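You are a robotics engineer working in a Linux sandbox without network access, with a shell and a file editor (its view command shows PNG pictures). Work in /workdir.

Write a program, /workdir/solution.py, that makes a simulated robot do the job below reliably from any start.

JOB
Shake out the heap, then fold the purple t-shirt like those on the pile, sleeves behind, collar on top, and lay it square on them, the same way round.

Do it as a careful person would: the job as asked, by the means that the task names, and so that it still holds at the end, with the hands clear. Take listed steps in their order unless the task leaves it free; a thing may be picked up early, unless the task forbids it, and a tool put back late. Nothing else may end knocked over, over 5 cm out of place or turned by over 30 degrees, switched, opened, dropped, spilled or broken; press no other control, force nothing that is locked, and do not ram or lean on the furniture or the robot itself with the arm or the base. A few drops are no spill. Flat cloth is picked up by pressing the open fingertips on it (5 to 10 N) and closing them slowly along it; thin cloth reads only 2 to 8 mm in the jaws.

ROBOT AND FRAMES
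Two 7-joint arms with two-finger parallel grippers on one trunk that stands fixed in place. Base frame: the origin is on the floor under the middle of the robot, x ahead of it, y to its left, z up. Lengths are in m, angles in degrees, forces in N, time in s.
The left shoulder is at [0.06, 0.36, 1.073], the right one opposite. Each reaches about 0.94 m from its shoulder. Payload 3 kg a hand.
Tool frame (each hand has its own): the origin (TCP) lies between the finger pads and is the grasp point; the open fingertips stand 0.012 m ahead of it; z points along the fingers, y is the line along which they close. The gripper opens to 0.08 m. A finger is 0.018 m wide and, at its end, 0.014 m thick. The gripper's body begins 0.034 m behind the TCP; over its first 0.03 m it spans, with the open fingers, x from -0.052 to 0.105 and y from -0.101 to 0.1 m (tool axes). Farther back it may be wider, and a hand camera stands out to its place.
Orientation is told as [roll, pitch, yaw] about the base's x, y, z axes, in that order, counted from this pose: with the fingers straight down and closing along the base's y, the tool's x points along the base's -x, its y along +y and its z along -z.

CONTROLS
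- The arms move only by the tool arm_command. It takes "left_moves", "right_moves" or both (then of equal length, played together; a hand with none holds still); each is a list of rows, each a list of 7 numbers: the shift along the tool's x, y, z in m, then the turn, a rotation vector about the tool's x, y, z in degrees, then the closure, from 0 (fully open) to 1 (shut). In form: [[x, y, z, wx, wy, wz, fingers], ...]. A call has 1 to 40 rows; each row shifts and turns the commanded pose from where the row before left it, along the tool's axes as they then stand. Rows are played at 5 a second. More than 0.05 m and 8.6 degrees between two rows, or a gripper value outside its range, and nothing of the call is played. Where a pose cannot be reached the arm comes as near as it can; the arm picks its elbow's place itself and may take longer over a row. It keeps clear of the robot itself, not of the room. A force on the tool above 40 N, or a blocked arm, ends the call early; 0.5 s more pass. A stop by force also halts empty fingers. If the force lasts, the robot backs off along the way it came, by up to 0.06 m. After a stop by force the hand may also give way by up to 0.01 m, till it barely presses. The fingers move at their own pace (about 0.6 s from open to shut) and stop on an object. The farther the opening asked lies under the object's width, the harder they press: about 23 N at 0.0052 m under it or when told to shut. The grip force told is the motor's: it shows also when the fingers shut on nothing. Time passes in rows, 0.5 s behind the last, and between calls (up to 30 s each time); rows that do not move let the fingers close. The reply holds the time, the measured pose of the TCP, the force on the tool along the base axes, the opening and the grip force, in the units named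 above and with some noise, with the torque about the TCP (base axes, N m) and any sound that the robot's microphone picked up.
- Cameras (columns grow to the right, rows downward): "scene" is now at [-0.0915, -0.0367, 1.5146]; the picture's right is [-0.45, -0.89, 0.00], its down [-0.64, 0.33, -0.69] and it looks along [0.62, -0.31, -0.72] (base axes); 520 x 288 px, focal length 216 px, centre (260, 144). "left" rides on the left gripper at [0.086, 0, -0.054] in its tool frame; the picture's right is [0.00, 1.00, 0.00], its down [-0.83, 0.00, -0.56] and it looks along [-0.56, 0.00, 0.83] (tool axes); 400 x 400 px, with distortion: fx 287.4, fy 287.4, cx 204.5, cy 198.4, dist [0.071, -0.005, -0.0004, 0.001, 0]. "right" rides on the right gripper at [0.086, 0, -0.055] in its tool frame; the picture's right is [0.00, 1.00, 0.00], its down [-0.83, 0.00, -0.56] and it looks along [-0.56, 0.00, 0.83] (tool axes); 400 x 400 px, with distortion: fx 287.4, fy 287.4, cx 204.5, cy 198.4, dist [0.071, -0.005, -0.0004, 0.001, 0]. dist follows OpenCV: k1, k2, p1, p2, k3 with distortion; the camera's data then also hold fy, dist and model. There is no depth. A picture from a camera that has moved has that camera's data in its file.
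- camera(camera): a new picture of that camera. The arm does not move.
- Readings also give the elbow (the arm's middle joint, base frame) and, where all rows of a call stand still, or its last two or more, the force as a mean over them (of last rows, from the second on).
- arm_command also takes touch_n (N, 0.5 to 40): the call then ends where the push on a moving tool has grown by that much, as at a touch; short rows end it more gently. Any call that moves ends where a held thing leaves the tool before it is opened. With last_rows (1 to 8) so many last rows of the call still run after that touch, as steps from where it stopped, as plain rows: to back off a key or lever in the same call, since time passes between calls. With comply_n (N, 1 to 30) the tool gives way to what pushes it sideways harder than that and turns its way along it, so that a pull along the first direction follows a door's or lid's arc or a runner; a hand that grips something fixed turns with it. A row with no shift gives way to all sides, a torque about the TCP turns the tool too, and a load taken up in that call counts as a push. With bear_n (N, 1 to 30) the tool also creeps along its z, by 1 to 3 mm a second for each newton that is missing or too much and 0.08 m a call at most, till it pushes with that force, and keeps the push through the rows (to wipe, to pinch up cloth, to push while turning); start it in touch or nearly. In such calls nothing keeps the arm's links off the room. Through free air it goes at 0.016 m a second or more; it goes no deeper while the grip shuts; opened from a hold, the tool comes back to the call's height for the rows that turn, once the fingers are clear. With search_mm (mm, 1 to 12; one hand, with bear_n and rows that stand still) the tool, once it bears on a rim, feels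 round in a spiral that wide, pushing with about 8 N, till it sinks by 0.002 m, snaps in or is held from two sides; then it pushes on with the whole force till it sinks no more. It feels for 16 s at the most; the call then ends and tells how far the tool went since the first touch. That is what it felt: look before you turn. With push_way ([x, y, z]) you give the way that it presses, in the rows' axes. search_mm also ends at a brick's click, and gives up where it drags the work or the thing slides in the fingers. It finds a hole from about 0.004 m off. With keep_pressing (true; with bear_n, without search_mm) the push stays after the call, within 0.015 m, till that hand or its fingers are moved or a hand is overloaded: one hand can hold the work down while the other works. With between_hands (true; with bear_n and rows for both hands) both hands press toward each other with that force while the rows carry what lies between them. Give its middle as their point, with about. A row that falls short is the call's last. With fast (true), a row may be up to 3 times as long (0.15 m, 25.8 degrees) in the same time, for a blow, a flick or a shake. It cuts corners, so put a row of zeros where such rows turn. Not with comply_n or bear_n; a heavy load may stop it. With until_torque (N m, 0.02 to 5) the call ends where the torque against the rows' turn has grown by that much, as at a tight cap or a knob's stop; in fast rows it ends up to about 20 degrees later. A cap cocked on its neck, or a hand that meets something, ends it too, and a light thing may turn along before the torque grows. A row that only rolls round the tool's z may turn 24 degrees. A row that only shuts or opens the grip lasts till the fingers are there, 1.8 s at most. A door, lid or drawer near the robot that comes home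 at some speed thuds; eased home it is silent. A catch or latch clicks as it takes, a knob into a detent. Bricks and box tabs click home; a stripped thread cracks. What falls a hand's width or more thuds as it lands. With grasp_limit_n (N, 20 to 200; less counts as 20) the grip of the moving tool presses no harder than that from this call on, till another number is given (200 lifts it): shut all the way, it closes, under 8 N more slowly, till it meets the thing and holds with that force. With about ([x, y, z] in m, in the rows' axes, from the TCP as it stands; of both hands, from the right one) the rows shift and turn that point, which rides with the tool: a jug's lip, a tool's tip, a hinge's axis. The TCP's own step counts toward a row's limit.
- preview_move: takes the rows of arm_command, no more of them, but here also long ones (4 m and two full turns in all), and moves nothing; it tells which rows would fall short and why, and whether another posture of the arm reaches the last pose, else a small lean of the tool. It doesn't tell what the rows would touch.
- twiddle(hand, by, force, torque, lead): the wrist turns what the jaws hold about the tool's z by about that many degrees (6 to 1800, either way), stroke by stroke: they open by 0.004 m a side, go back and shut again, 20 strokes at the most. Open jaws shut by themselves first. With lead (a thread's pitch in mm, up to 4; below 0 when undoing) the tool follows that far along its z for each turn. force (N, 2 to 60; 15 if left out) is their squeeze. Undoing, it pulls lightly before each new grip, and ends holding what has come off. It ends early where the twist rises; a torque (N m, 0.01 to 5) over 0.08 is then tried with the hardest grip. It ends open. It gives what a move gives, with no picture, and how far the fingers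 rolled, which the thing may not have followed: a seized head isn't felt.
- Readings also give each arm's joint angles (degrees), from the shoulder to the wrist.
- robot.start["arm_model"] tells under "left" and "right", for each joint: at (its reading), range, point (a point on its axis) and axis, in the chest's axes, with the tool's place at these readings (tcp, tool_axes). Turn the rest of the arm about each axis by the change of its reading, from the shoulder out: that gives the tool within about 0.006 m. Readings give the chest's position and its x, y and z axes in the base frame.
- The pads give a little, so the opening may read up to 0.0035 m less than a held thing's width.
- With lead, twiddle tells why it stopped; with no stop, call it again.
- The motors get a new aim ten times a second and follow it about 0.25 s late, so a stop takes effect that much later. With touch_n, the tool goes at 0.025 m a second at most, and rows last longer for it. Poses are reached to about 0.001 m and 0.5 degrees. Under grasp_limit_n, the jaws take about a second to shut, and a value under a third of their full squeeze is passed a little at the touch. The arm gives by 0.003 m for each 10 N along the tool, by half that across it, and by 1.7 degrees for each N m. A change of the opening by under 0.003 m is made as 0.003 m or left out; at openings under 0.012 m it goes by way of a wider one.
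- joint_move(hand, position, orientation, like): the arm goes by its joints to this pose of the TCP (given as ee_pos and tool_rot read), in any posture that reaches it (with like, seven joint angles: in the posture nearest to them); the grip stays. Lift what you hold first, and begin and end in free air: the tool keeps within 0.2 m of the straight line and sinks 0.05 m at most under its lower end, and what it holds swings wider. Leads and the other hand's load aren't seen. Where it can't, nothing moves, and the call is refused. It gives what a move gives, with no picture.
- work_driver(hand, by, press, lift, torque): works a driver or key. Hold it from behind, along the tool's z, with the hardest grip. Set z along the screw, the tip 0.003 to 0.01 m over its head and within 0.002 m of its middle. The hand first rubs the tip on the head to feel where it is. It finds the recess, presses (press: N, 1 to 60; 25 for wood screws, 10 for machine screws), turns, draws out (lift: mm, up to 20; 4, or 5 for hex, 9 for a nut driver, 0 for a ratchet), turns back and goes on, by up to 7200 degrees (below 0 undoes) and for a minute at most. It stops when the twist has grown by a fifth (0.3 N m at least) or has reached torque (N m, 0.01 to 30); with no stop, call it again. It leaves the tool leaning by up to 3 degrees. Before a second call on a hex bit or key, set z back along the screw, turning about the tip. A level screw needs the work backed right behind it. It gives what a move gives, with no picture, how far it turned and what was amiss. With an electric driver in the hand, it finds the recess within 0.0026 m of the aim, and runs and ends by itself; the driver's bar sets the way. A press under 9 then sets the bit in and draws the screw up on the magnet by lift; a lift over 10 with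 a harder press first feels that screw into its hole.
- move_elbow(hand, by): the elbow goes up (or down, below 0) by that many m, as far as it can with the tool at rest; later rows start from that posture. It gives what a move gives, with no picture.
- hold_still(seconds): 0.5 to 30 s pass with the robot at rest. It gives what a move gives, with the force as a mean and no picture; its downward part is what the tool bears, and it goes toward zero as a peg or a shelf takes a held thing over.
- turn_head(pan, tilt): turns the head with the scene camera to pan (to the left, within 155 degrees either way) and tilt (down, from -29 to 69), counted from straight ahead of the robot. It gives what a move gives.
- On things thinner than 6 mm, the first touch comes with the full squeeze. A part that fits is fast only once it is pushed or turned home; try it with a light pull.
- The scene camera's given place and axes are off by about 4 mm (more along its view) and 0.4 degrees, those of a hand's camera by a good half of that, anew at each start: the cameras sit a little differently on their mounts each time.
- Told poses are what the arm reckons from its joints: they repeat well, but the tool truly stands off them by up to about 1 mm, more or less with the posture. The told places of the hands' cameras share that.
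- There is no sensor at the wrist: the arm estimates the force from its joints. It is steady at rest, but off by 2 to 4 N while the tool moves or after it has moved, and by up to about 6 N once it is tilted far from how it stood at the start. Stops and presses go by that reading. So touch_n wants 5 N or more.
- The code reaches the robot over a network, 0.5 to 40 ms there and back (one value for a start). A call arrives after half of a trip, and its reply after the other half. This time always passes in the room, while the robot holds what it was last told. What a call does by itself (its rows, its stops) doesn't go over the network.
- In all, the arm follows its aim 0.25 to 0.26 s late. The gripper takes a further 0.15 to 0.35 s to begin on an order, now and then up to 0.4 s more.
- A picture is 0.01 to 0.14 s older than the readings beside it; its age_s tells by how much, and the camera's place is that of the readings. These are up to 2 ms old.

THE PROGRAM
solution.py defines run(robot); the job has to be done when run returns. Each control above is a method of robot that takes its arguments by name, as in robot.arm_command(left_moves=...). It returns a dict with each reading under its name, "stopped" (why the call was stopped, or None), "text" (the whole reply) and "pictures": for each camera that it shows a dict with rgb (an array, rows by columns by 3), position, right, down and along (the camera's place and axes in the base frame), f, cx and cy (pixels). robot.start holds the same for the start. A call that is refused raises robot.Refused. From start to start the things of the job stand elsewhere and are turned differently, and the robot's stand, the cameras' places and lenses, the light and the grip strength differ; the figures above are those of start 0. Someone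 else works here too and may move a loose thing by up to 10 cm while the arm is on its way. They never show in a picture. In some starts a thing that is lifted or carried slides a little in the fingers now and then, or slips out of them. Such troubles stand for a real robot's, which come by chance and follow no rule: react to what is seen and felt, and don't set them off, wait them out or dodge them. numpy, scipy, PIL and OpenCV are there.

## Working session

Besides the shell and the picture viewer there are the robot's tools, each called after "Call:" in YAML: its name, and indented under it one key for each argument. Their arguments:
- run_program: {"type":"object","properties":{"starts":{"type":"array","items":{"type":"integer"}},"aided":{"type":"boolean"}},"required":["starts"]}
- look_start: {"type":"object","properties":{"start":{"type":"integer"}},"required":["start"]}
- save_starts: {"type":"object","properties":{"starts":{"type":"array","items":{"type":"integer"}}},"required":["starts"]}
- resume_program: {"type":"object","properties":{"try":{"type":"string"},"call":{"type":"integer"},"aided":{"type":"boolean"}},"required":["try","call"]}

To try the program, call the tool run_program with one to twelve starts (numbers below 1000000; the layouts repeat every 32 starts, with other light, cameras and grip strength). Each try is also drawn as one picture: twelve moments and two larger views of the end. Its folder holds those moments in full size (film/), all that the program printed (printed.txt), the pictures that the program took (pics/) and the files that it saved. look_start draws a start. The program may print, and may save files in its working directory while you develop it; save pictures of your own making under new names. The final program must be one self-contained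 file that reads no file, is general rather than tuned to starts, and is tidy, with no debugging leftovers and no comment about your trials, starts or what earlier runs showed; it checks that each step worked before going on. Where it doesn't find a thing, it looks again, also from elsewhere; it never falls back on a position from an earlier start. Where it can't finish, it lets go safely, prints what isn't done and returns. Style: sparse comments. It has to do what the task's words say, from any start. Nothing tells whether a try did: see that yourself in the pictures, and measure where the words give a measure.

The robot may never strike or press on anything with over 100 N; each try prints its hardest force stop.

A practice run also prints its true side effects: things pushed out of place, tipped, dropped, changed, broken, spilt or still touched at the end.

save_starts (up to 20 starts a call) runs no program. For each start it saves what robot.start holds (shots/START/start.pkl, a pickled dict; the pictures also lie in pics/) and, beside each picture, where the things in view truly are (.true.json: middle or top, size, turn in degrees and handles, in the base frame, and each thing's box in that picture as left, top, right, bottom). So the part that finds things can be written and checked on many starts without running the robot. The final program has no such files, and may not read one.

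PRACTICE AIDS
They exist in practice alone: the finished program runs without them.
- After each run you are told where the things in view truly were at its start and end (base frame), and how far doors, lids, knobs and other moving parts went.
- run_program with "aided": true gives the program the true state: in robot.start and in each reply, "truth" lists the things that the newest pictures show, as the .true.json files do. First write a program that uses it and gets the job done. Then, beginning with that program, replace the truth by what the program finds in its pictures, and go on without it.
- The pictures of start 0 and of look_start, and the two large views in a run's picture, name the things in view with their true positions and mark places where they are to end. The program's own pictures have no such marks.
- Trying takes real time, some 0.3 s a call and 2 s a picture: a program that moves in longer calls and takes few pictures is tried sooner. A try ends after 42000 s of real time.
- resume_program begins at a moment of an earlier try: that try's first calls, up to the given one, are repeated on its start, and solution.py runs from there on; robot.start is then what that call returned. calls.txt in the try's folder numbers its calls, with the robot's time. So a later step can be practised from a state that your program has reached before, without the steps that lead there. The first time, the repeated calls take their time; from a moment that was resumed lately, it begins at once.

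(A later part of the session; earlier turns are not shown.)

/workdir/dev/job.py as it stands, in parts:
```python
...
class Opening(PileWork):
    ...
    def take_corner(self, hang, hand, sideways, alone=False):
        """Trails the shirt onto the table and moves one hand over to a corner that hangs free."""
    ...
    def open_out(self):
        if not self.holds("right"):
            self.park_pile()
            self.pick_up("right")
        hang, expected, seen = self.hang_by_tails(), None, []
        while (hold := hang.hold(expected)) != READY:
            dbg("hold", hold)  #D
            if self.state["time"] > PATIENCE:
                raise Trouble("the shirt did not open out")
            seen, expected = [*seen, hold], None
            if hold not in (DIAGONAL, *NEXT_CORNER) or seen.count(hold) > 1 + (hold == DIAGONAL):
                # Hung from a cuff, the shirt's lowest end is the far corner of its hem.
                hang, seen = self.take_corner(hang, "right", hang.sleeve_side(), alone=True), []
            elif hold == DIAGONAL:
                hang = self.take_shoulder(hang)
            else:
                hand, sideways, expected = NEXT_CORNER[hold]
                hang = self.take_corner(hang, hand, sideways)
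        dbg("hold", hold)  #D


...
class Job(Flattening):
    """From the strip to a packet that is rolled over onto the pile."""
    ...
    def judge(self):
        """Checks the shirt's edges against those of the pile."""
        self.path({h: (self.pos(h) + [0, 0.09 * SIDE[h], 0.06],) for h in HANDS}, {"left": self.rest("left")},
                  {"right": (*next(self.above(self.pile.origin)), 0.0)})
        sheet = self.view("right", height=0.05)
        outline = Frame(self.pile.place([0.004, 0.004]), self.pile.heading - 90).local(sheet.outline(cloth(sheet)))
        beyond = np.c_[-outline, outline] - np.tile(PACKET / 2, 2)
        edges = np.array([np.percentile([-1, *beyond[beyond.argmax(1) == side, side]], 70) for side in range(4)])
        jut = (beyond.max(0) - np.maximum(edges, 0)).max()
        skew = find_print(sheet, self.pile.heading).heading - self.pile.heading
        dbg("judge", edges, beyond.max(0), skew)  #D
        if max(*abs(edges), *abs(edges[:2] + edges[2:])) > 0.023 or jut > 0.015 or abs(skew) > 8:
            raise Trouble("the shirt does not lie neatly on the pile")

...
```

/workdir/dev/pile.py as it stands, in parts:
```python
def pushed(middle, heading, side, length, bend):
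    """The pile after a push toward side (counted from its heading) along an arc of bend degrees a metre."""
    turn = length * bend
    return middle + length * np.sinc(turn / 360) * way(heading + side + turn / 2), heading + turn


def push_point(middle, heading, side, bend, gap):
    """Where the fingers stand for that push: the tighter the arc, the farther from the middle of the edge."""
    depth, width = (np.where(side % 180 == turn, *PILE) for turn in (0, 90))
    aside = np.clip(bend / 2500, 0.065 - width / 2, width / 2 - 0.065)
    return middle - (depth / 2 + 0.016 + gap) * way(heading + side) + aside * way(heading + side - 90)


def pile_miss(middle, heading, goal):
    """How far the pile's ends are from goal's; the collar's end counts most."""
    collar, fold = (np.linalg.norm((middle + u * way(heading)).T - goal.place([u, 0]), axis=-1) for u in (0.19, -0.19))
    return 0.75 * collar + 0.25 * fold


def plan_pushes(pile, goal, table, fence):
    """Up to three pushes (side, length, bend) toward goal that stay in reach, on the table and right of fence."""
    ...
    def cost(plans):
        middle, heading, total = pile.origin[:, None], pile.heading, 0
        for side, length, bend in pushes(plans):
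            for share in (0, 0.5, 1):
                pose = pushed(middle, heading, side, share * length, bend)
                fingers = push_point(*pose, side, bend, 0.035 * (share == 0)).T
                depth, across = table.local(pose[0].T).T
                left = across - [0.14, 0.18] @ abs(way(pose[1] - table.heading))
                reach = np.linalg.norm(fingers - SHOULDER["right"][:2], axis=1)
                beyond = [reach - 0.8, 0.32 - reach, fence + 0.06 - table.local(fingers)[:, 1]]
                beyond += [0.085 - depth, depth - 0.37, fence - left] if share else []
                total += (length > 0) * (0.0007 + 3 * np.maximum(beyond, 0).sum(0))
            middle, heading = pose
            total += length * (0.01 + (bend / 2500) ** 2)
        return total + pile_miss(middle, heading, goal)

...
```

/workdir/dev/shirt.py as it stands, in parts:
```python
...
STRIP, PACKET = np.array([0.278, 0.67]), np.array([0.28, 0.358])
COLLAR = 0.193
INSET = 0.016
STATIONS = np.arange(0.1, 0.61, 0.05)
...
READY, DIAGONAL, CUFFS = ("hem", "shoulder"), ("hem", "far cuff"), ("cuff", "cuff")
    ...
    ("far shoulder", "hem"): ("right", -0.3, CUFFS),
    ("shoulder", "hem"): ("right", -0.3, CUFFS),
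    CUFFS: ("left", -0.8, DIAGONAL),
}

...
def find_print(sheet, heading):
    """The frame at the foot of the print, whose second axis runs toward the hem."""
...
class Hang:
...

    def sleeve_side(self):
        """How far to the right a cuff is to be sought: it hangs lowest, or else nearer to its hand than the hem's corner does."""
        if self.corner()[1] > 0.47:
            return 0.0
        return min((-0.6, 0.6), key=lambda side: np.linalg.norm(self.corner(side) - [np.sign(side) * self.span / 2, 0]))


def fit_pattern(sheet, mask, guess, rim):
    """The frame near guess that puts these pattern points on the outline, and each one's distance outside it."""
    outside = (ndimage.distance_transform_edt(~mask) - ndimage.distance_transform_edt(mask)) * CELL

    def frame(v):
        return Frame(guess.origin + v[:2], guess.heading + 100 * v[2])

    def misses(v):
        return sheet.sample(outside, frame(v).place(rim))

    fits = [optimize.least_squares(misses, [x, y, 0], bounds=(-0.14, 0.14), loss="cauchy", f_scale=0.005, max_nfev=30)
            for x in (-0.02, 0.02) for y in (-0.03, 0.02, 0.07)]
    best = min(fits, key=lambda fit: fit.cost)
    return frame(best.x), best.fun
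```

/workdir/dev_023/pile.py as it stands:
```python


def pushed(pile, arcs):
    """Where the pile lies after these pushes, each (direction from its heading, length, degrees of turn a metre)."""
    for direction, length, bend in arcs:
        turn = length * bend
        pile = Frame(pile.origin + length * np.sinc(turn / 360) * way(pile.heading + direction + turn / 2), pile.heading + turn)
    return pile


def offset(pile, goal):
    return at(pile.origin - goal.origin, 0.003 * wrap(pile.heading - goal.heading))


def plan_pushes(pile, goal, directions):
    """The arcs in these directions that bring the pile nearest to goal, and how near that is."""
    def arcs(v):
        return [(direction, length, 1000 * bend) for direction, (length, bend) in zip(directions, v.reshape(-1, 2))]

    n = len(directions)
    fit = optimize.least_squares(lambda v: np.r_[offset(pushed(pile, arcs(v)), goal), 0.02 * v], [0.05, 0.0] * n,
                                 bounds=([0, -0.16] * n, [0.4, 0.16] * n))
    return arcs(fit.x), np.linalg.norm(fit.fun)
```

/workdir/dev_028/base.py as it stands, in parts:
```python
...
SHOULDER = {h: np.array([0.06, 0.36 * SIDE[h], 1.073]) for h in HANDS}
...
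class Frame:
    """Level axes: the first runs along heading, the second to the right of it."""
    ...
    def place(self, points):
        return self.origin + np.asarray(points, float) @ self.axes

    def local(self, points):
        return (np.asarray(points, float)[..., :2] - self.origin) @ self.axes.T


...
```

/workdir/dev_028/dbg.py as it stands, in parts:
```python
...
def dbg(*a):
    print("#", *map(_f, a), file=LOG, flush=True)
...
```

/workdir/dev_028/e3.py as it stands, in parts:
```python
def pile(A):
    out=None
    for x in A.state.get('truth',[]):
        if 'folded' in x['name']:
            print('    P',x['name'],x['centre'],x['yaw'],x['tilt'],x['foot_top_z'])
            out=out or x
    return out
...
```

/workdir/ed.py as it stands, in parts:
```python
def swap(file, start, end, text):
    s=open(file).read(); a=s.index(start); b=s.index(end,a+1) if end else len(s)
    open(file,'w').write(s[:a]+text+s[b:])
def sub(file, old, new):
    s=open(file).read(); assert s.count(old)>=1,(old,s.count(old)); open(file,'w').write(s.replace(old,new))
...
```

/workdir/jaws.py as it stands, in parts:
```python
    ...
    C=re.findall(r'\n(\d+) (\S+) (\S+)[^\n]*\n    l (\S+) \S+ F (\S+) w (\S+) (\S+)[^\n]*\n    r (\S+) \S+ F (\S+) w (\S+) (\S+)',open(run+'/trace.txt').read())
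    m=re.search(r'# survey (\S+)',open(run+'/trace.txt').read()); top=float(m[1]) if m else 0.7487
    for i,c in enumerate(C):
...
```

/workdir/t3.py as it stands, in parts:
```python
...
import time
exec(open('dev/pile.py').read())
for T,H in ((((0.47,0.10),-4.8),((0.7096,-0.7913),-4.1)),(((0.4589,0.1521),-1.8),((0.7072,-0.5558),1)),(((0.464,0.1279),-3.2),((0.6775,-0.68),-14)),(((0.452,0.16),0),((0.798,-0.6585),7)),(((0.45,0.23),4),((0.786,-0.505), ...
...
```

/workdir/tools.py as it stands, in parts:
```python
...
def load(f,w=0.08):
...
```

View /workdir/pics/m.png

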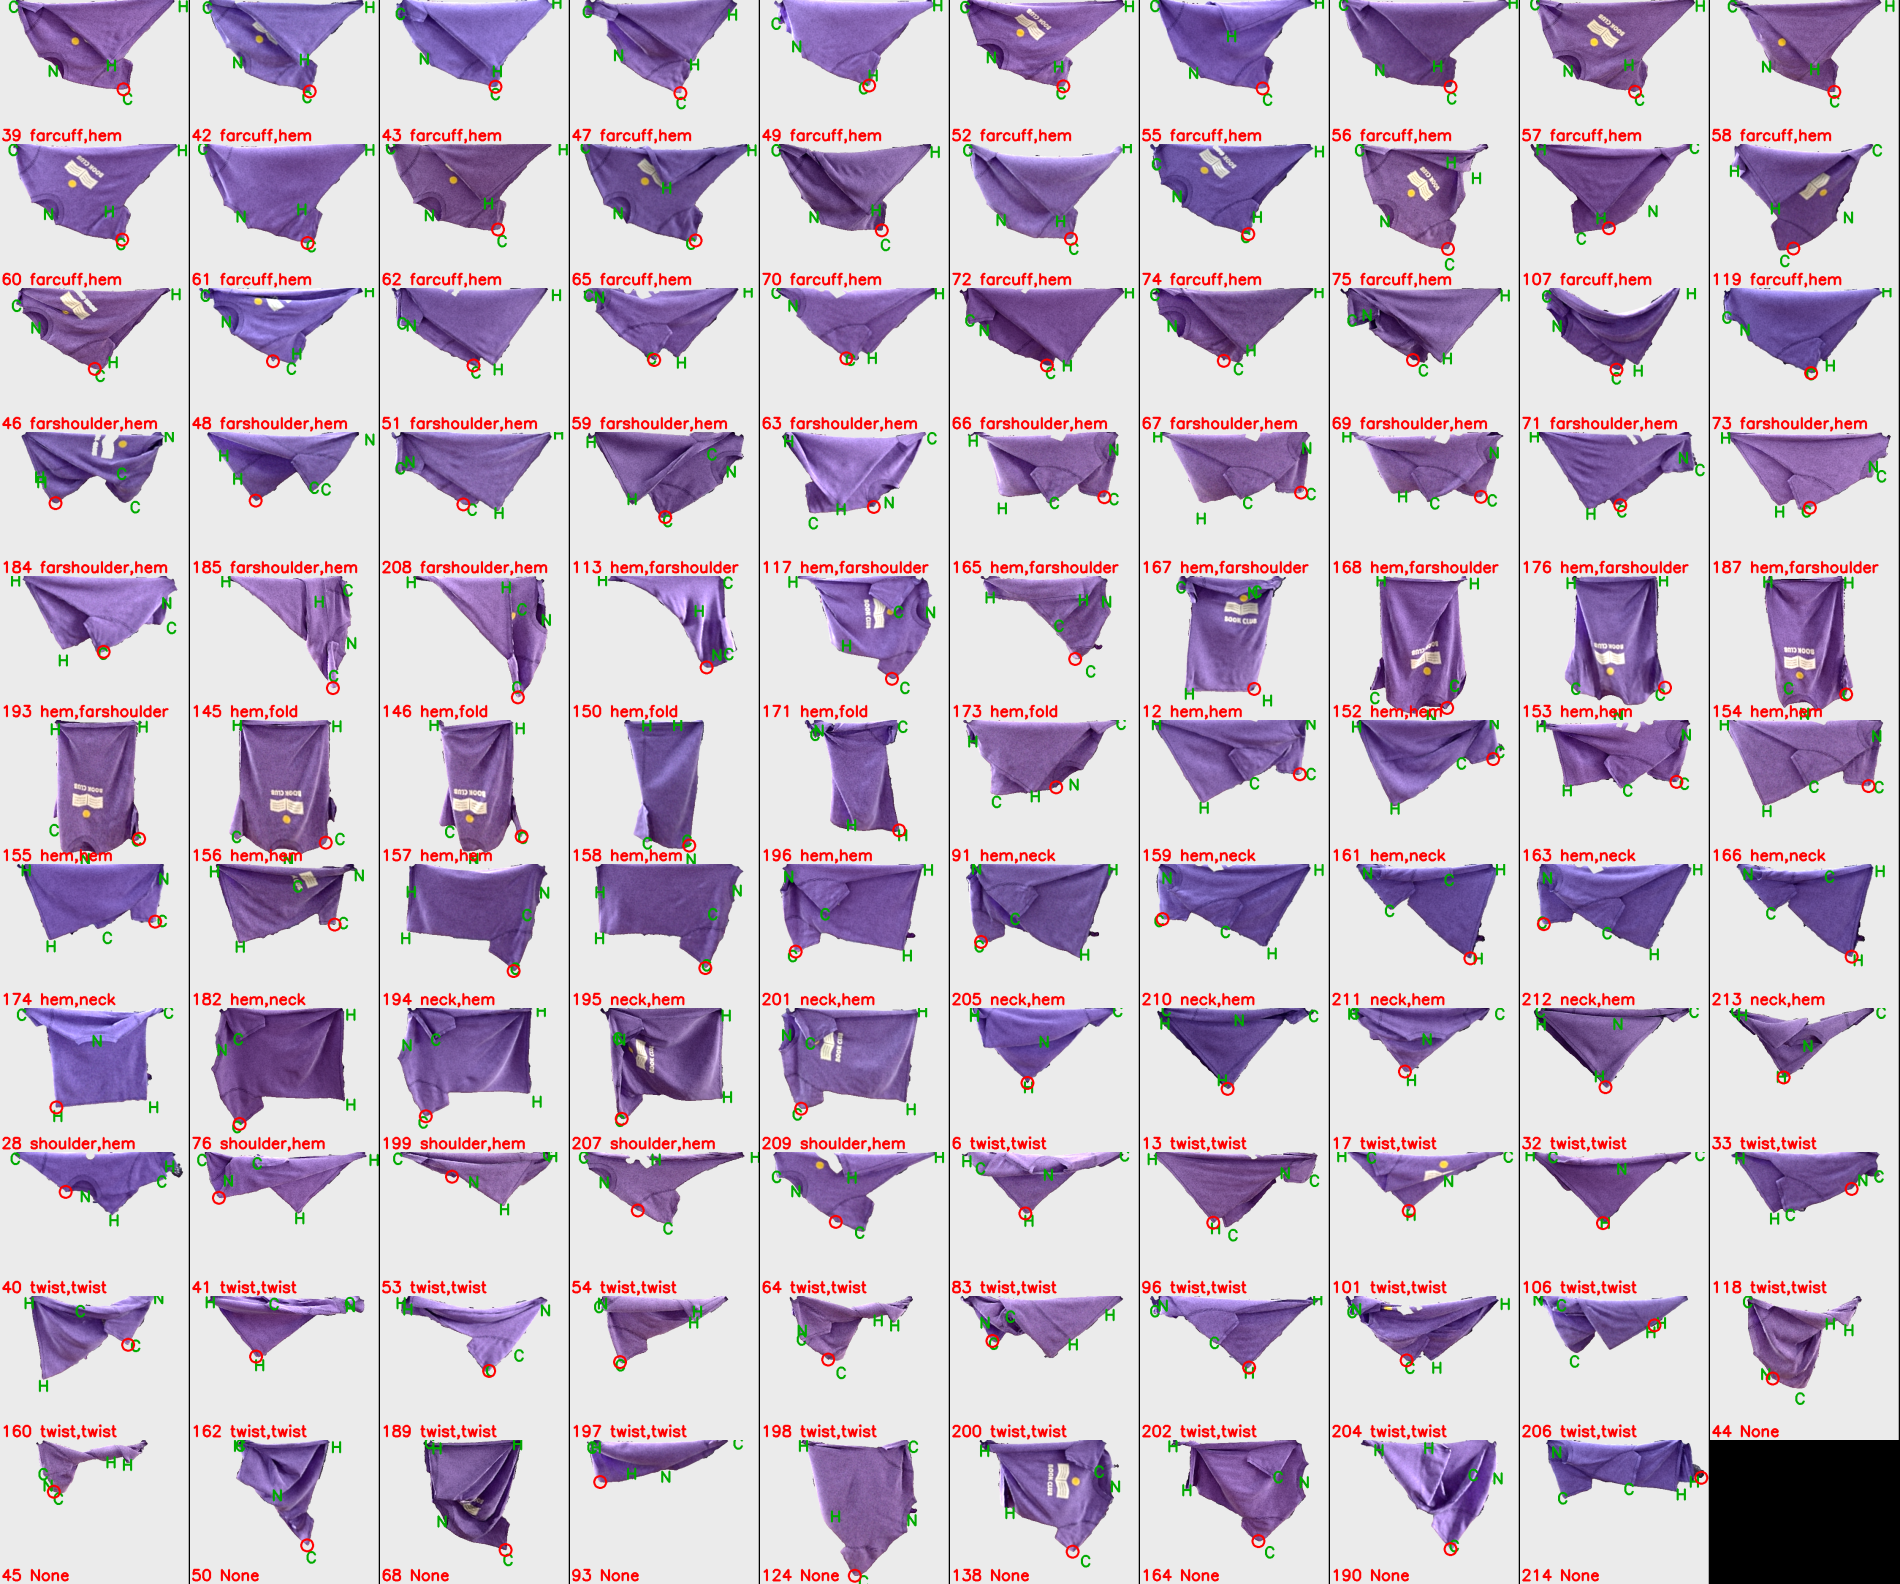

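```bash
cd /workdir && cat > /tmp/e.py <<'E'
from ed import *
swap(S,'\n    def sleeve_side','\n\ndef fit_pattern','')
sub(S,'''    ("shoulder", "hem"): ("right", -0.3, CUFFS),
''','''    ("shoulder", "hem"): ("right", -0.3, CUFFS),
    ("neck", "hem"): ("left", -0.6, DIAGONAL[::-1]),
''')
sub(J,'''                # Hung from a cuff, the shirt's lowest end is the far corner of its hem.
                hang, seen = self.take_corner(hang, "right", hang.sleeve_side(), alone=True), []''','''                hang, seen = self.take_corner(hang, "right", 0.0, alone=True), []''')
sub(J,'''        skew = find_print(sheet, self.pile.heading).heading - self.pile.heading
''','''        edges[1] += COLLAR_TIPS
        skew = find_print(sheet, self.pile.heading).heading - self.pile.heading
''')
sub(S,'COLLAR = 0.193\n','COLLAR, COLLAR_TIPS = 0.193, 0.013\n')
E
PYTHONPATH=. python3 /tmp/e.py; sed -n 85,110p dev/shirt.py; ls shots | head -40 | tr '\n' ' '; ls shots/0 shots/0/pics; python3 -c "
import json;d=json.load(open('shots/0/pics/000_scene.true.json'));print(json.dumps(d)[:1500])"; cat mk.sh; sed -n 1,60p mock.py
```

```text
    inward = np.stack([sheet.sample(g, points) for g in np.gradient(soft)], -1) @ sheet.axes[:, :2]
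    inward /= np.linalg.norm(inward, axis=1, keepdims=True) + 1e-9
    best = np.argmax(merit(points, inward, 2 - 4 * sheet.sample(soft, points)))
    return points[best], inward[best]


class Hang:
    """The outline of a shirt that hangs taut between the hands, as (right of their middle, below them)."""

    def __init__(self, mask, span):
        self.points, self.span = np.argwhere(ndimage.binary_fill_holes(mask))[:, ::-1] * CELL - [0.55, 0], span

    def corner(self, sideways=0.0):
        low = self.points[self.points[:, 1] > 0.45 * self.points[:, 1].max()]
        return low[np.argmax(low @ [sideways, 1])]

    def hold(self, expected=None):
        """What the left and the right hand have hold of, if the outline tells."""
        outline = [self.span, *(self.points[abs(self.points[:, 0] - x) < 0.012, 1].max(initial=0) for x in np.linspace(-0.3, 0.3, 13))]
        misfit, hold = min((np.minimum(abs(np.r_[span, depths[::turn]] / 100 - outline), 0.12).mean() - 0.012 * (hold[::turn] == expected),
                            hold[::turn]) for hold, (span, *depths) in OUTLINES.items() for turn in (1, -1))
        dbg("hang", self.span, misfit, hold)  #D
        return hold if misfit < 0.064 else None


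def fit_pattern(sheet, mask, guess, rim):
0 1 10 11 12 13 14 15 16 17 18 19 2 20 21 22 23 24 25 26 27 28 29 3 30 31 4 5 6 7 8 9 shots/0:
pics
start.pkl

shots/0/pics:
000_left.json
000_left.png
000_left.true.json
000_right.json
000_right.png
000_right.true.json
000_scene.json
000_scene.png
000_scene.true.json
{"time_s": 0.0, "things": [{"name": "purple t-shirt", "centre": [0.658, -0.323, 0.787], "corners": [[0.772, -0.241, 0.75], [0.629, -0.199, 0.763], [0.583, -0.422, 0.826], [0.713, -0.462, 0.752]], "top_z": 0.885, "own_corners": [[0.717, -0.422, 0.746], [0.702, -0.36, 0.745], [0.769, -0.252, 0.755], [0.734, -0.335, 0.745]], "lies_open": 0.13, "neck": [0.642, -0.247, 0.767], "box": [214, 114, 269, 149]}]}
cd /workdir; for s in "$@"; do python3 mock.py $s > /tmp/m$s 2>&1 & done; wait; for s in "$@"; do echo == $s; tail -n 25 /tmp/m$s; grep -h '^#' mock/$s/trace.txt | grep 'packet\|handy\|plan' | cut -c1-150; done
import sys,os,glob,json
seed=int(sys.argv[1]); D='/workdir/mock/%d'%seed; os.makedirs(D,exist_ok=True); os.chdir(D)
for f in glob.glob('*.png'): os.remove(f)
exec(open('/workdir/solution.py').read())
rng=np.random.default_rng(seed)
LAY=[((0.47,0.10),-4.75,(0.709,-0.791),-4),((0.449,0.146),2.25,(0.737,-0.573),4),((0.46,0.24),4.5,(0.786,-0.505),10),((0.44,0.09),-4,(0.675,-0.714),-9)][seed%4]
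class Mock:
    class Refused(Exception): pass
    def __init__(s):
        s.T=Frame(LAY[0],LAY[1]); s.P=Frame(LAY[2],LAY[3]); s.z=0.745; s.t=0; s.n=0
        h=0.03; g=np.array([(i,j) for i in range(-13,14) for j in range(25)])
        ok=[cv2.pointPolygonTest(PATTERN.astype(np.float32),(float(i*h),float(j*h)),True)>-0.011 for i,j in g]
        g=g[ok]; idx={tuple(k):n for n,k in enumerate(g)}; s.uv=g*h; s.E=[]
        for d in ((1,0),(0,1),(1,1),(1,-1)):
            for par in (0,1):
                e=np.array([(n,idx[(i+d[0],j+d[1])]) for (i,j),n in idx.items() if (i+d[0],j+d[1]) in idx and (i if d[0] else j)%2==par])
                s.E.append((e[:,0],e[:,1],h*np.hypot(*d),1.0 if 0 in d else 0.0))
        s.Q=np.array([[idx[k] for k in q] for (i,j) in idx for q in ([(i,j),(i+1,j),(i+1,j+1)],[(i,j),(i+1,j+1),(i,j+1)],[(i,j),(i+1,j),(i,j+1)],[(i,j),(i,j+1),(i-1,j+1)]) if all(k in idx for k in q)])
        c=s.uv[s.Q].mean(1); s.pr=(abs(c[:,0])<0.07)&(abs(c[:,1]-0.45)<0.05)
        q=Frame([0,0],rng.uniform(0,360)).place(s.uv-[0,0.35]); s.x=np.c_[q+s.T.place([0.225,0.38]),np.full(len(q),s.z+0.003)]+rng.normal(0,0.001,(len(q),3)); s.v=s.x*0
        s.p={'left':np.array([0.56,0,1.05]),'right':np.array([0.37,-0.45,1.05])}; s.R={k:DOWN.copy() for k in HANDS}; s.c={k:0. for k in HANDS}; s.g={}; s.inf=True
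        k=rng.integers(len(q)); p0=s.x[k].copy(); top=at(s.T.place([0.225,0.38]),1.6); keep=s.p['left']
        s.g['left']=(np.array([k]),np.zeros((1,3)))
        for p in np.r_[np.linspace(p0,top,10),[top]*8,np.linspace(top,at(top,0.78),15)]: s.step({'left':(s.x[k].copy(),p,DOWN)})
        if os.environ.get('FLAT'):
            x,y,hd,tx,ty,th,s.z=eval(os.environ['FLAT']); s.T=Frame([tx,ty],th); s.P=Frame([0.7,-0.83],3); uv=s.uv.copy(); uv[:,0]=np.minimum(uv[:,0],0.276-uv[:,0])
            s.x=np.c_[Frame([x,y],hd).place(uv),np.full(len(uv),s.z+0.003)]; s.v=s.x*0
        s.g={}; s.inf=False; s.step({}); s.t=0; s.start=s.reply()
    def step(s,mv,n=60):
        dt=0.2/n; s.t+=0.2
        for it in range(n):
            x0=s.x; s.v*=1-2.0*dt; s.v[:,2]-=9.8*dt; x=x0+s.v*dt
            for rep in range(4):
              for h,(ids,off) in s.g.items():
                a,b,R=mv.get(h,(s.p[h],s.p[h],s.R[h])); x[ids]=a+(b-a)*(it+1)/n+off@R.T
              for i,j,L,k in s.E:
                d=x[j]-x[i]; l=np.sqrt((d*d).sum(1))+1e-9; e=(l-L)/l*0.5; e=np.where(e>0,e,np.maximum(e,-1)*(0.03*k+0.002)); d*=e[:,None]; x[i]+=d; x[j]-=d
            for F,lo,hi,z in ((s.T,np.array([-9.,-9]) if s.inf else np.zeros(2),np.array([9.,9]),s.z+0.003),(s.P,-np.array([.175,.14]),np.array([.175,.14]),s.z+0.042)):
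                if s.inf and F is s.P: continue
                q=F.local(x); m=np.minimum(q-lo,hi-q); side=m.min(1)
                if F is s.P: z=s.z+0.042*np.clip(side/0.02+1,0,1); hit=x[:,2]<z; side=side*0+9; hit&=z>s.z+0.003
                else: hit=(side>0)&(x[:,2]<z)
                pen=z-x[:,2]; w=hit&(side<pen)
                if w.any(): x[w,:2]-=F.axes[m[w].argmin(1)]*side[w,None]
                u=hit&~w; x[u,2]+=pen[u]; d=(x-x0)[u,:2]; l=np.linalg.norm(d,axis=1)+1e-12; x[u,:2]-=d*np.minimum(1,0.5*pen[u]/l)[:,None]
            s.v=(x-x0)/dt; s.x=x
    def reply(s,**k):
        s.n+=1; r={'time':round(s.t,1),'stopped':None,'text':'','pictures':{}}
        for h in HANDS:
            r.update({h+'_ee_pos':s.p[h].tolist(),h+'_tool_rot':Rot.from_matrix(s.R[h]@DOWN).as_euler('xyz',degrees=True).tolist(),h+'_contact_force':[0,0,0],h+'_width':0.006 if h in s.g else round(0.08*(1-s.c[h]),4),h+'_grip_force':0,h+'_joint angles':[0]*7,h+'_elbow':[0,0,1.4]})
        if seed%2: r['truth']=[]
        return r|k
    def turn_head(s,**k): return s.reply()
    move_elbow=turn_head
    def hold_still(s,seconds):
        for _ in range(int(seconds*5)): s.step({})
        return s.reply()
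    def joint_move(s,hand,position,orientation,like=None):
        s.p[hand]=np.array(position); s.R[hand]=rpy(*orientation); return s.reply()
    def arm_command(s,left_moves=None,right_moves=None,fast=False,touch_n=None,bear_n=None,**k):
```

```bash
cd /workdir && cat > t14.py <<'E'
from tools import *
import re
exec(open('dev/pile.py').read())
from multiprocessing import Pool
L=set()
for f in sorted(glob.glob('runs/02*/trace.txt')):
    for l in open(f):
        if l.startswith('# survey') and l.count('Frame')==2: L.add(tuple(l.split()[3:5]))
def go(a):
    T,H=map(eval,a); rng=np.random.default_rng(1)
    h=T.heading+90-rng.uniform(0,9); across=max(0.37,T.local([0.56,-0.255])[1])
    P=Frame(T.place([rng.uniform(0.1,0.16),across]),h); s='%s %s:'%a
    for k in range(9):
        if pile_miss(P.origin,P.heading,H)<0.014: break
        plan=plan_pushes(P,H,T,0)
        if not plan: break
        side,length,bend=plan[0]; length-=0.03*(len(plan)==1 and length>0.08)
        r=[np.linalg.norm(push_point(*pushed(P.origin,P.heading,side,x*length,bend),side,bend,0.035*(x==0))-SHOULDER['right'][:2]) for x in np.linspace(0,1,9)]
        P=Frame(*pushed(P.origin,P.heading,side,length,bend)); s+=' (%d %.2f %d r%.2f-%.2f d%.2f)'%(side,length,bend,min(r),max(r),T.local(P.origin)[0])
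    return s+' miss %.3f'%pile_miss(P.origin,P.heading,H)
with Pool(4) as p: print('\n'.join(p.map(go,sorted(L))).replace('Frame',''))
E
python3 t14.py
```

```text
([0.4135,0.1741],6.2) ([0.7501,-0.5901],1.1): (180 0.10 -260 r0.70-0.71 d0.12) (270 0.27 -210 r0.44-0.75 d0.25) (270 0.03 -212 r0.75-0.78 d0.25) miss 0.000
([0.4144,0.1823],2.5) ([0.7766,-0.62],-14.2): (180 0.15 -198 r0.65-0.69 d0.11) (270 0.26 -216 r0.40-0.70 d0.22) (0 0.08 -155 r0.43-0.54 d0.30) (0 0.03 -155 r0.50-0.57 d0.33) miss 0.000
([0.4172,0.1793],4.5) ([0.8123,-0.6091],7.4): (180 0.08 -260 r0.69-0.70 d0.14) (270 0.34 -161 r0.41-0.78 d0.33) (270 0.03 -161 r0.77-0.80 d0.33) miss 0.001
([0.4213,0.2009],6.8) ([0.8111,-0.5721],6.8): (180 0.07 -248 r0.71-0.72 d0.14) (270 0.13 -268 r0.46-0.68 d0.24) (270 0.17 -157 r0.63-0.78 d0.29) (270 0.03 -164 r0.77-0.80 d0.30) miss 0.000
([0.4246,0.2073],6.8) ([0.7708,-0.5081],10.3): (180 0.09 -227 r0.71-0.73 d0.13) (270 0.21 -256 r0.46-0.76 d0.26) (270 0.03 -259 r0.75-0.79 d0.26) miss 0.000
([0.4254,0.1607],2.5) ([0.781,-0.655],0.0): (180 0.09 -252 r0.68-0.70 d0.13) (270 0.36 -165 r0.41-0.78 d0.32) (270 0.03 -161 r0.77-0.80 d0.32) miss 0.000
([0.4277,0.2098],6.2) ([0.778,-0.5088],10.5): (180 0.08 -252 r0.71-0.73 d0.14) (270 0.22 -242 r0.46-0.76 d0.27) (270 0.03 -231 r0.75-0.78 d0.27) miss 0.000
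([0.4327,0.2124],6.5) ([0.7762,-0.5512],5.4): (180 0.10 -250 r0.72-0.73 d0.13) (270 0.24 -227 r0.46-0.77 d0.25) (270 0.03 -227 r0.76-0.79 d0.25) miss 0.000
([0.4361,0.2067],7.0) ([0.7707,-0.5502],6.3): (180 0.12 -219 r0.72-0.74 d0.12) (270 0.22 -240 r0.46-0.76 d0.24) (270 0.03 -250 r0.76-0.79 d0.24) miss 0.000
([0.4385,0.1691],3.5) ([0.7969,-0.5099],3.8): (180 0.13 -168 r0.68-0.71 d0.12) (270 0.20 -283 r0.43-0.73 d0.23) (0 0.05 -94 r0.46-0.53 d0.29) (0 0.03 -94 r0.50-0.56 d0.32) miss 0.000
([0.4389,0.1527],-1.8) ([0.695,-0.65],8.3): (180 0.15 -181 r0.64-0.70 d0.11) (270 0.28 -154 r0.37-0.66 d0.27) (270 0.03 -152 r0.65-0.69 d0.28) miss 0.000
([0.4396,0.0948],-6.5) ([0.6144,-0.7084],-4.6): (180 0.13 -244 r0.62-0.67 d0.11) (270 0.31 -153 r0.36-0.64 d0.26) (270 0.03 -154 r0.63-0.66 d0.26) miss 0.000
([0.4446,0.1407],-2.5) ([0.7412,-0.6473],-2.5): (180 0.09 -197 r0.66-0.70 d0.14) (270 0.34 -179 r0.39-0.75 d0.33) (270 0.03 -180 r0.75-0.77 d0.33) miss 0.000
([0.4494,0.1522],-1.2) ([0.7052,-0.5538],0.9): (180 0.11 -155 r0.66-0.70 d0.13) (270 0.22 -266 r0.42-0.72 d0.27) (270 0.03 -267 r0.72-0.75 d0.27) miss 0.000
([0.4534,0.164],-0.5) ([0.7981,-0.6591],7.0): (180 0.09 -256 r0.69-0.71 d0.13) (270 0.37 -137 r0.41-0.77 d0.35) (270 0.03 -133 r0.75-0.79 d0.35) miss 0.000
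([0.454,0.1681],3.8) ([0.7845,-0.5427],-8.5): (180 0.10 -226 r0.72-0.73 d0.13) (270 0.24 -297 r0.47-0.79 d0.23) (0 0.05 -89 r0.47-0.56 d0.28) miss 0.000
([0.4559,0.1229],-5.5) ([0.6766,-0.732],-5.7): (180 0.13 -198 r0.64-0.70 d0.12) (270 0.37 -147 r0.37-0.71 d0.30) (270 0.03 -148 r0.70-0.73 d0.30) miss 0.000
([0.457,0.1042],-2.5) ([0.6741,-0.6755],9.5): (180 0.19 -140 r0.62-0.69 d0.10) (270 0.24 -168 r0.36-0.65 d0.24) (270 0.03 -169 r0.63-0.67 d0.25) miss 0.000
([0.4574,0.1022],-2.8) ([0.6741,-0.6742],9.3): (180 0.18 -153 r0.63-0.69 d0.10) (270 0.25 -161 r0.36-0.64 d0.25) (270 0.03 -165 r0.63-0.67 d0.25) miss 0.000
([0.4574,0.1302],-3.0) ([0.6746,-0.683],-13.3): (180 0.12 -236 r0.67-0.71 d0.12) (270 0.33 -188 r0.42-0.73 d0.26) (270 0.03 -187 r0.73-0.75 d0.26) miss 0.000
([0.4592,0.118],-1.5) ([0.7189,-0.663],2.6): (180 0.14 -177 r0.67-0.72 d0.11) (270 0.30 -170 r0.40-0.71 d0.28) (270 0.03 -169 r0.70-0.73 d0.28) miss 0.000
([0.4606,0.0804],-6.8) ([0.6319,-0.7524],11.9): (180 0.19 -178 r0.61-0.68 d0.09) (270 0.29 -100 r0.32-0.60 d0.26) (270 0.03 -99 r0.58-0.62 d0.27) miss 0.000
([0.4629,0.0822],-6.8) ([0.6325,-0.7541],11.7): (180 0.18 -218 r0.62-0.68 d0.09) (270 0.31 -84 r0.34-0.60 d0.26) (270 0.03 -80 r0.58-0.62 d0.27) miss 0.000
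([0.464,0.1279],-3.2) ([0.6768,-0.6808],-13.5): (180 0.14 -167 r0.66-0.71 d0.12) (270 0.31 -212 r0.40-0.74 d0.26) (270 0.03 -216 r0.74-0.76 d0.26) miss 0.000
```

```bash
cd /workdir && sed -i 's/0.32 - reach/0.335 - reach/' dev/pile.py && cat > dev/x6.py <<'E'


PATIENCE = 480
_judge = Job.judge
def judge(self):
    _judge(self)
    if int(self.top * 1e6) % 6 == 0:
        dbg("TROUBLE forced recovery"); self.stacked = False
Job.judge = judge
E
./build.sh dev/x6.py && timeout 550 bash mk.sh 0 1 2 | cut -c1-160 | tail -40; grep -h '# hang\|# hold' mock/[012]/trace.txt | head -40
```

```text
fold: the shirt would not lie flat
fold: the shirt would not lie flat
Not done: the shirt does not lie neatly folded on the pile.
end 518.499999999984 Frame([0.7534,-0.5729],3.0) ((0.737, -0.573), 4) [-0.2278,-0.6295] [0.1912,-0.2209]
# plan 0.1201 [[90,0.0442,-162.4],[90,0.1097,-18.59],[270,0.0421,300]]
# plan 0.0857 [[90,0.1065,-18.52],[270,0.0405,300]]
# plan 0.0338 [[270,0.0404,300]]
# plan 0.0164 []
== 2
57 ['right REACH 0.72']
58 ['right REACH 0.72']
107 ['right REACH 0.72']
108 ['right REACH 0.71', 'right REACH 0.72']
125 ['right REACH 0.72']
126 ['right REACH 0.71', 'right REACH 0.72']
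fold: the shirt would not lie flat
205 ['right REACH 0.71']
206 ['right REACH 0.71']
223 ['right REACH 0.71']
224 ['right REACH 0.71']
257 ['right REACH 0.72']
258 ['right REACH 0.71']
fold: the shirt would not lie flat
353 ['right REACH 0.71']
354 ['right REACH 0.71']
403 ['right REACH 0.72']
404 ['right REACH 0.71', 'right REACH 0.72']
421 ['right REACH 0.72']
422 ['right REACH 0.71', 'right REACH 0.72']
fold: the shirt would not lie flat
Not done: the shirt does not lie neatly folded on the pile.
tidy: the pile is not back in its place
tidy: the pile is not back in its place
end 600.5000000000026 Frame([0.7928,-0.53],18.1) ((0.786, -0.505), 10) [-0.1702,-0.6276] [0.2888,-0.1643]
# plan 0.1907 [[0,0.0825,260]]
# plan 0.1728 [[0,0.0294,260]]
# plan 0.1645 []
# plan 0.0656 []
# plan 0.029 [[270,0.0105,-295.7],[90,0.0271,-300]]
# plan 0.0137 []
# hang 0.8 0.023 [hem,far cuff]
# hold [hem,far cuff]
# hang 0.67 0.0333 [hem,shoulder]
# hold [hem,shoulder]
# hang 0.7704 0.0263 [hem,far shoulder]
# hold [hem,far shoulder]
# hang 0.7605 0.0223 [hem,far cuff]
# hold [hem,far cuff]
# hang 0.67 0.0444 [hem,shoulder]
# hold [hem,shoulder]
# hang 0.7671 0.0259 [far cuff,hem]
# hold [far cuff,hem]
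# hang 0.6191 0.0192 [cuff,cuff]
# hold [cuff,cuff]
# hang 0.7915 0.0098 [hem,far cuff]
# hold [hem,far cuff]
# hang 0.6408 0.0425 [hem,shoulder]
# hold [hem,shoulder]
# hang 0.7356 0.0426 [hem,far cuff]
# hold [hem,far cuff]
# hang 0.6518 0.0273 [hem,shoulder]
# hold [hem,shoulder]
# hang 0.7871 0.0355 [far shoulder,hem]
# hold [far shoulder,hem]
# hang 0.5276 0.0389 [cuff,cuff]
# hold [cuff,cuff]
# hang 0.7774 0.0187 [hem,far cuff]
# hold [hem,far cuff]
# hang 0.6478 0.0383 [hem,shoulder]
# hold [hem,shoulder]
# hang 0.8 0.045 [hem,far shoulder]
# hold [hem,far shoulder]
# hang 0.6277 0.0353 [hem,fold]
# hold [hem,fold]
# hang 0.758 0.031 [far shoulder,hem]
# hold [far shoulder,hem]
# hang 0.4571 0.0349 [hem,hem]
# hold [hem,hem]
# hang 0.8 0.0211 [far cuff,hem]
# hold [far cuff,hem]
```

```bash
cd /workdir && rm -rf dev_029 && cp -r dev dev_029
```

```text
(no output)
```

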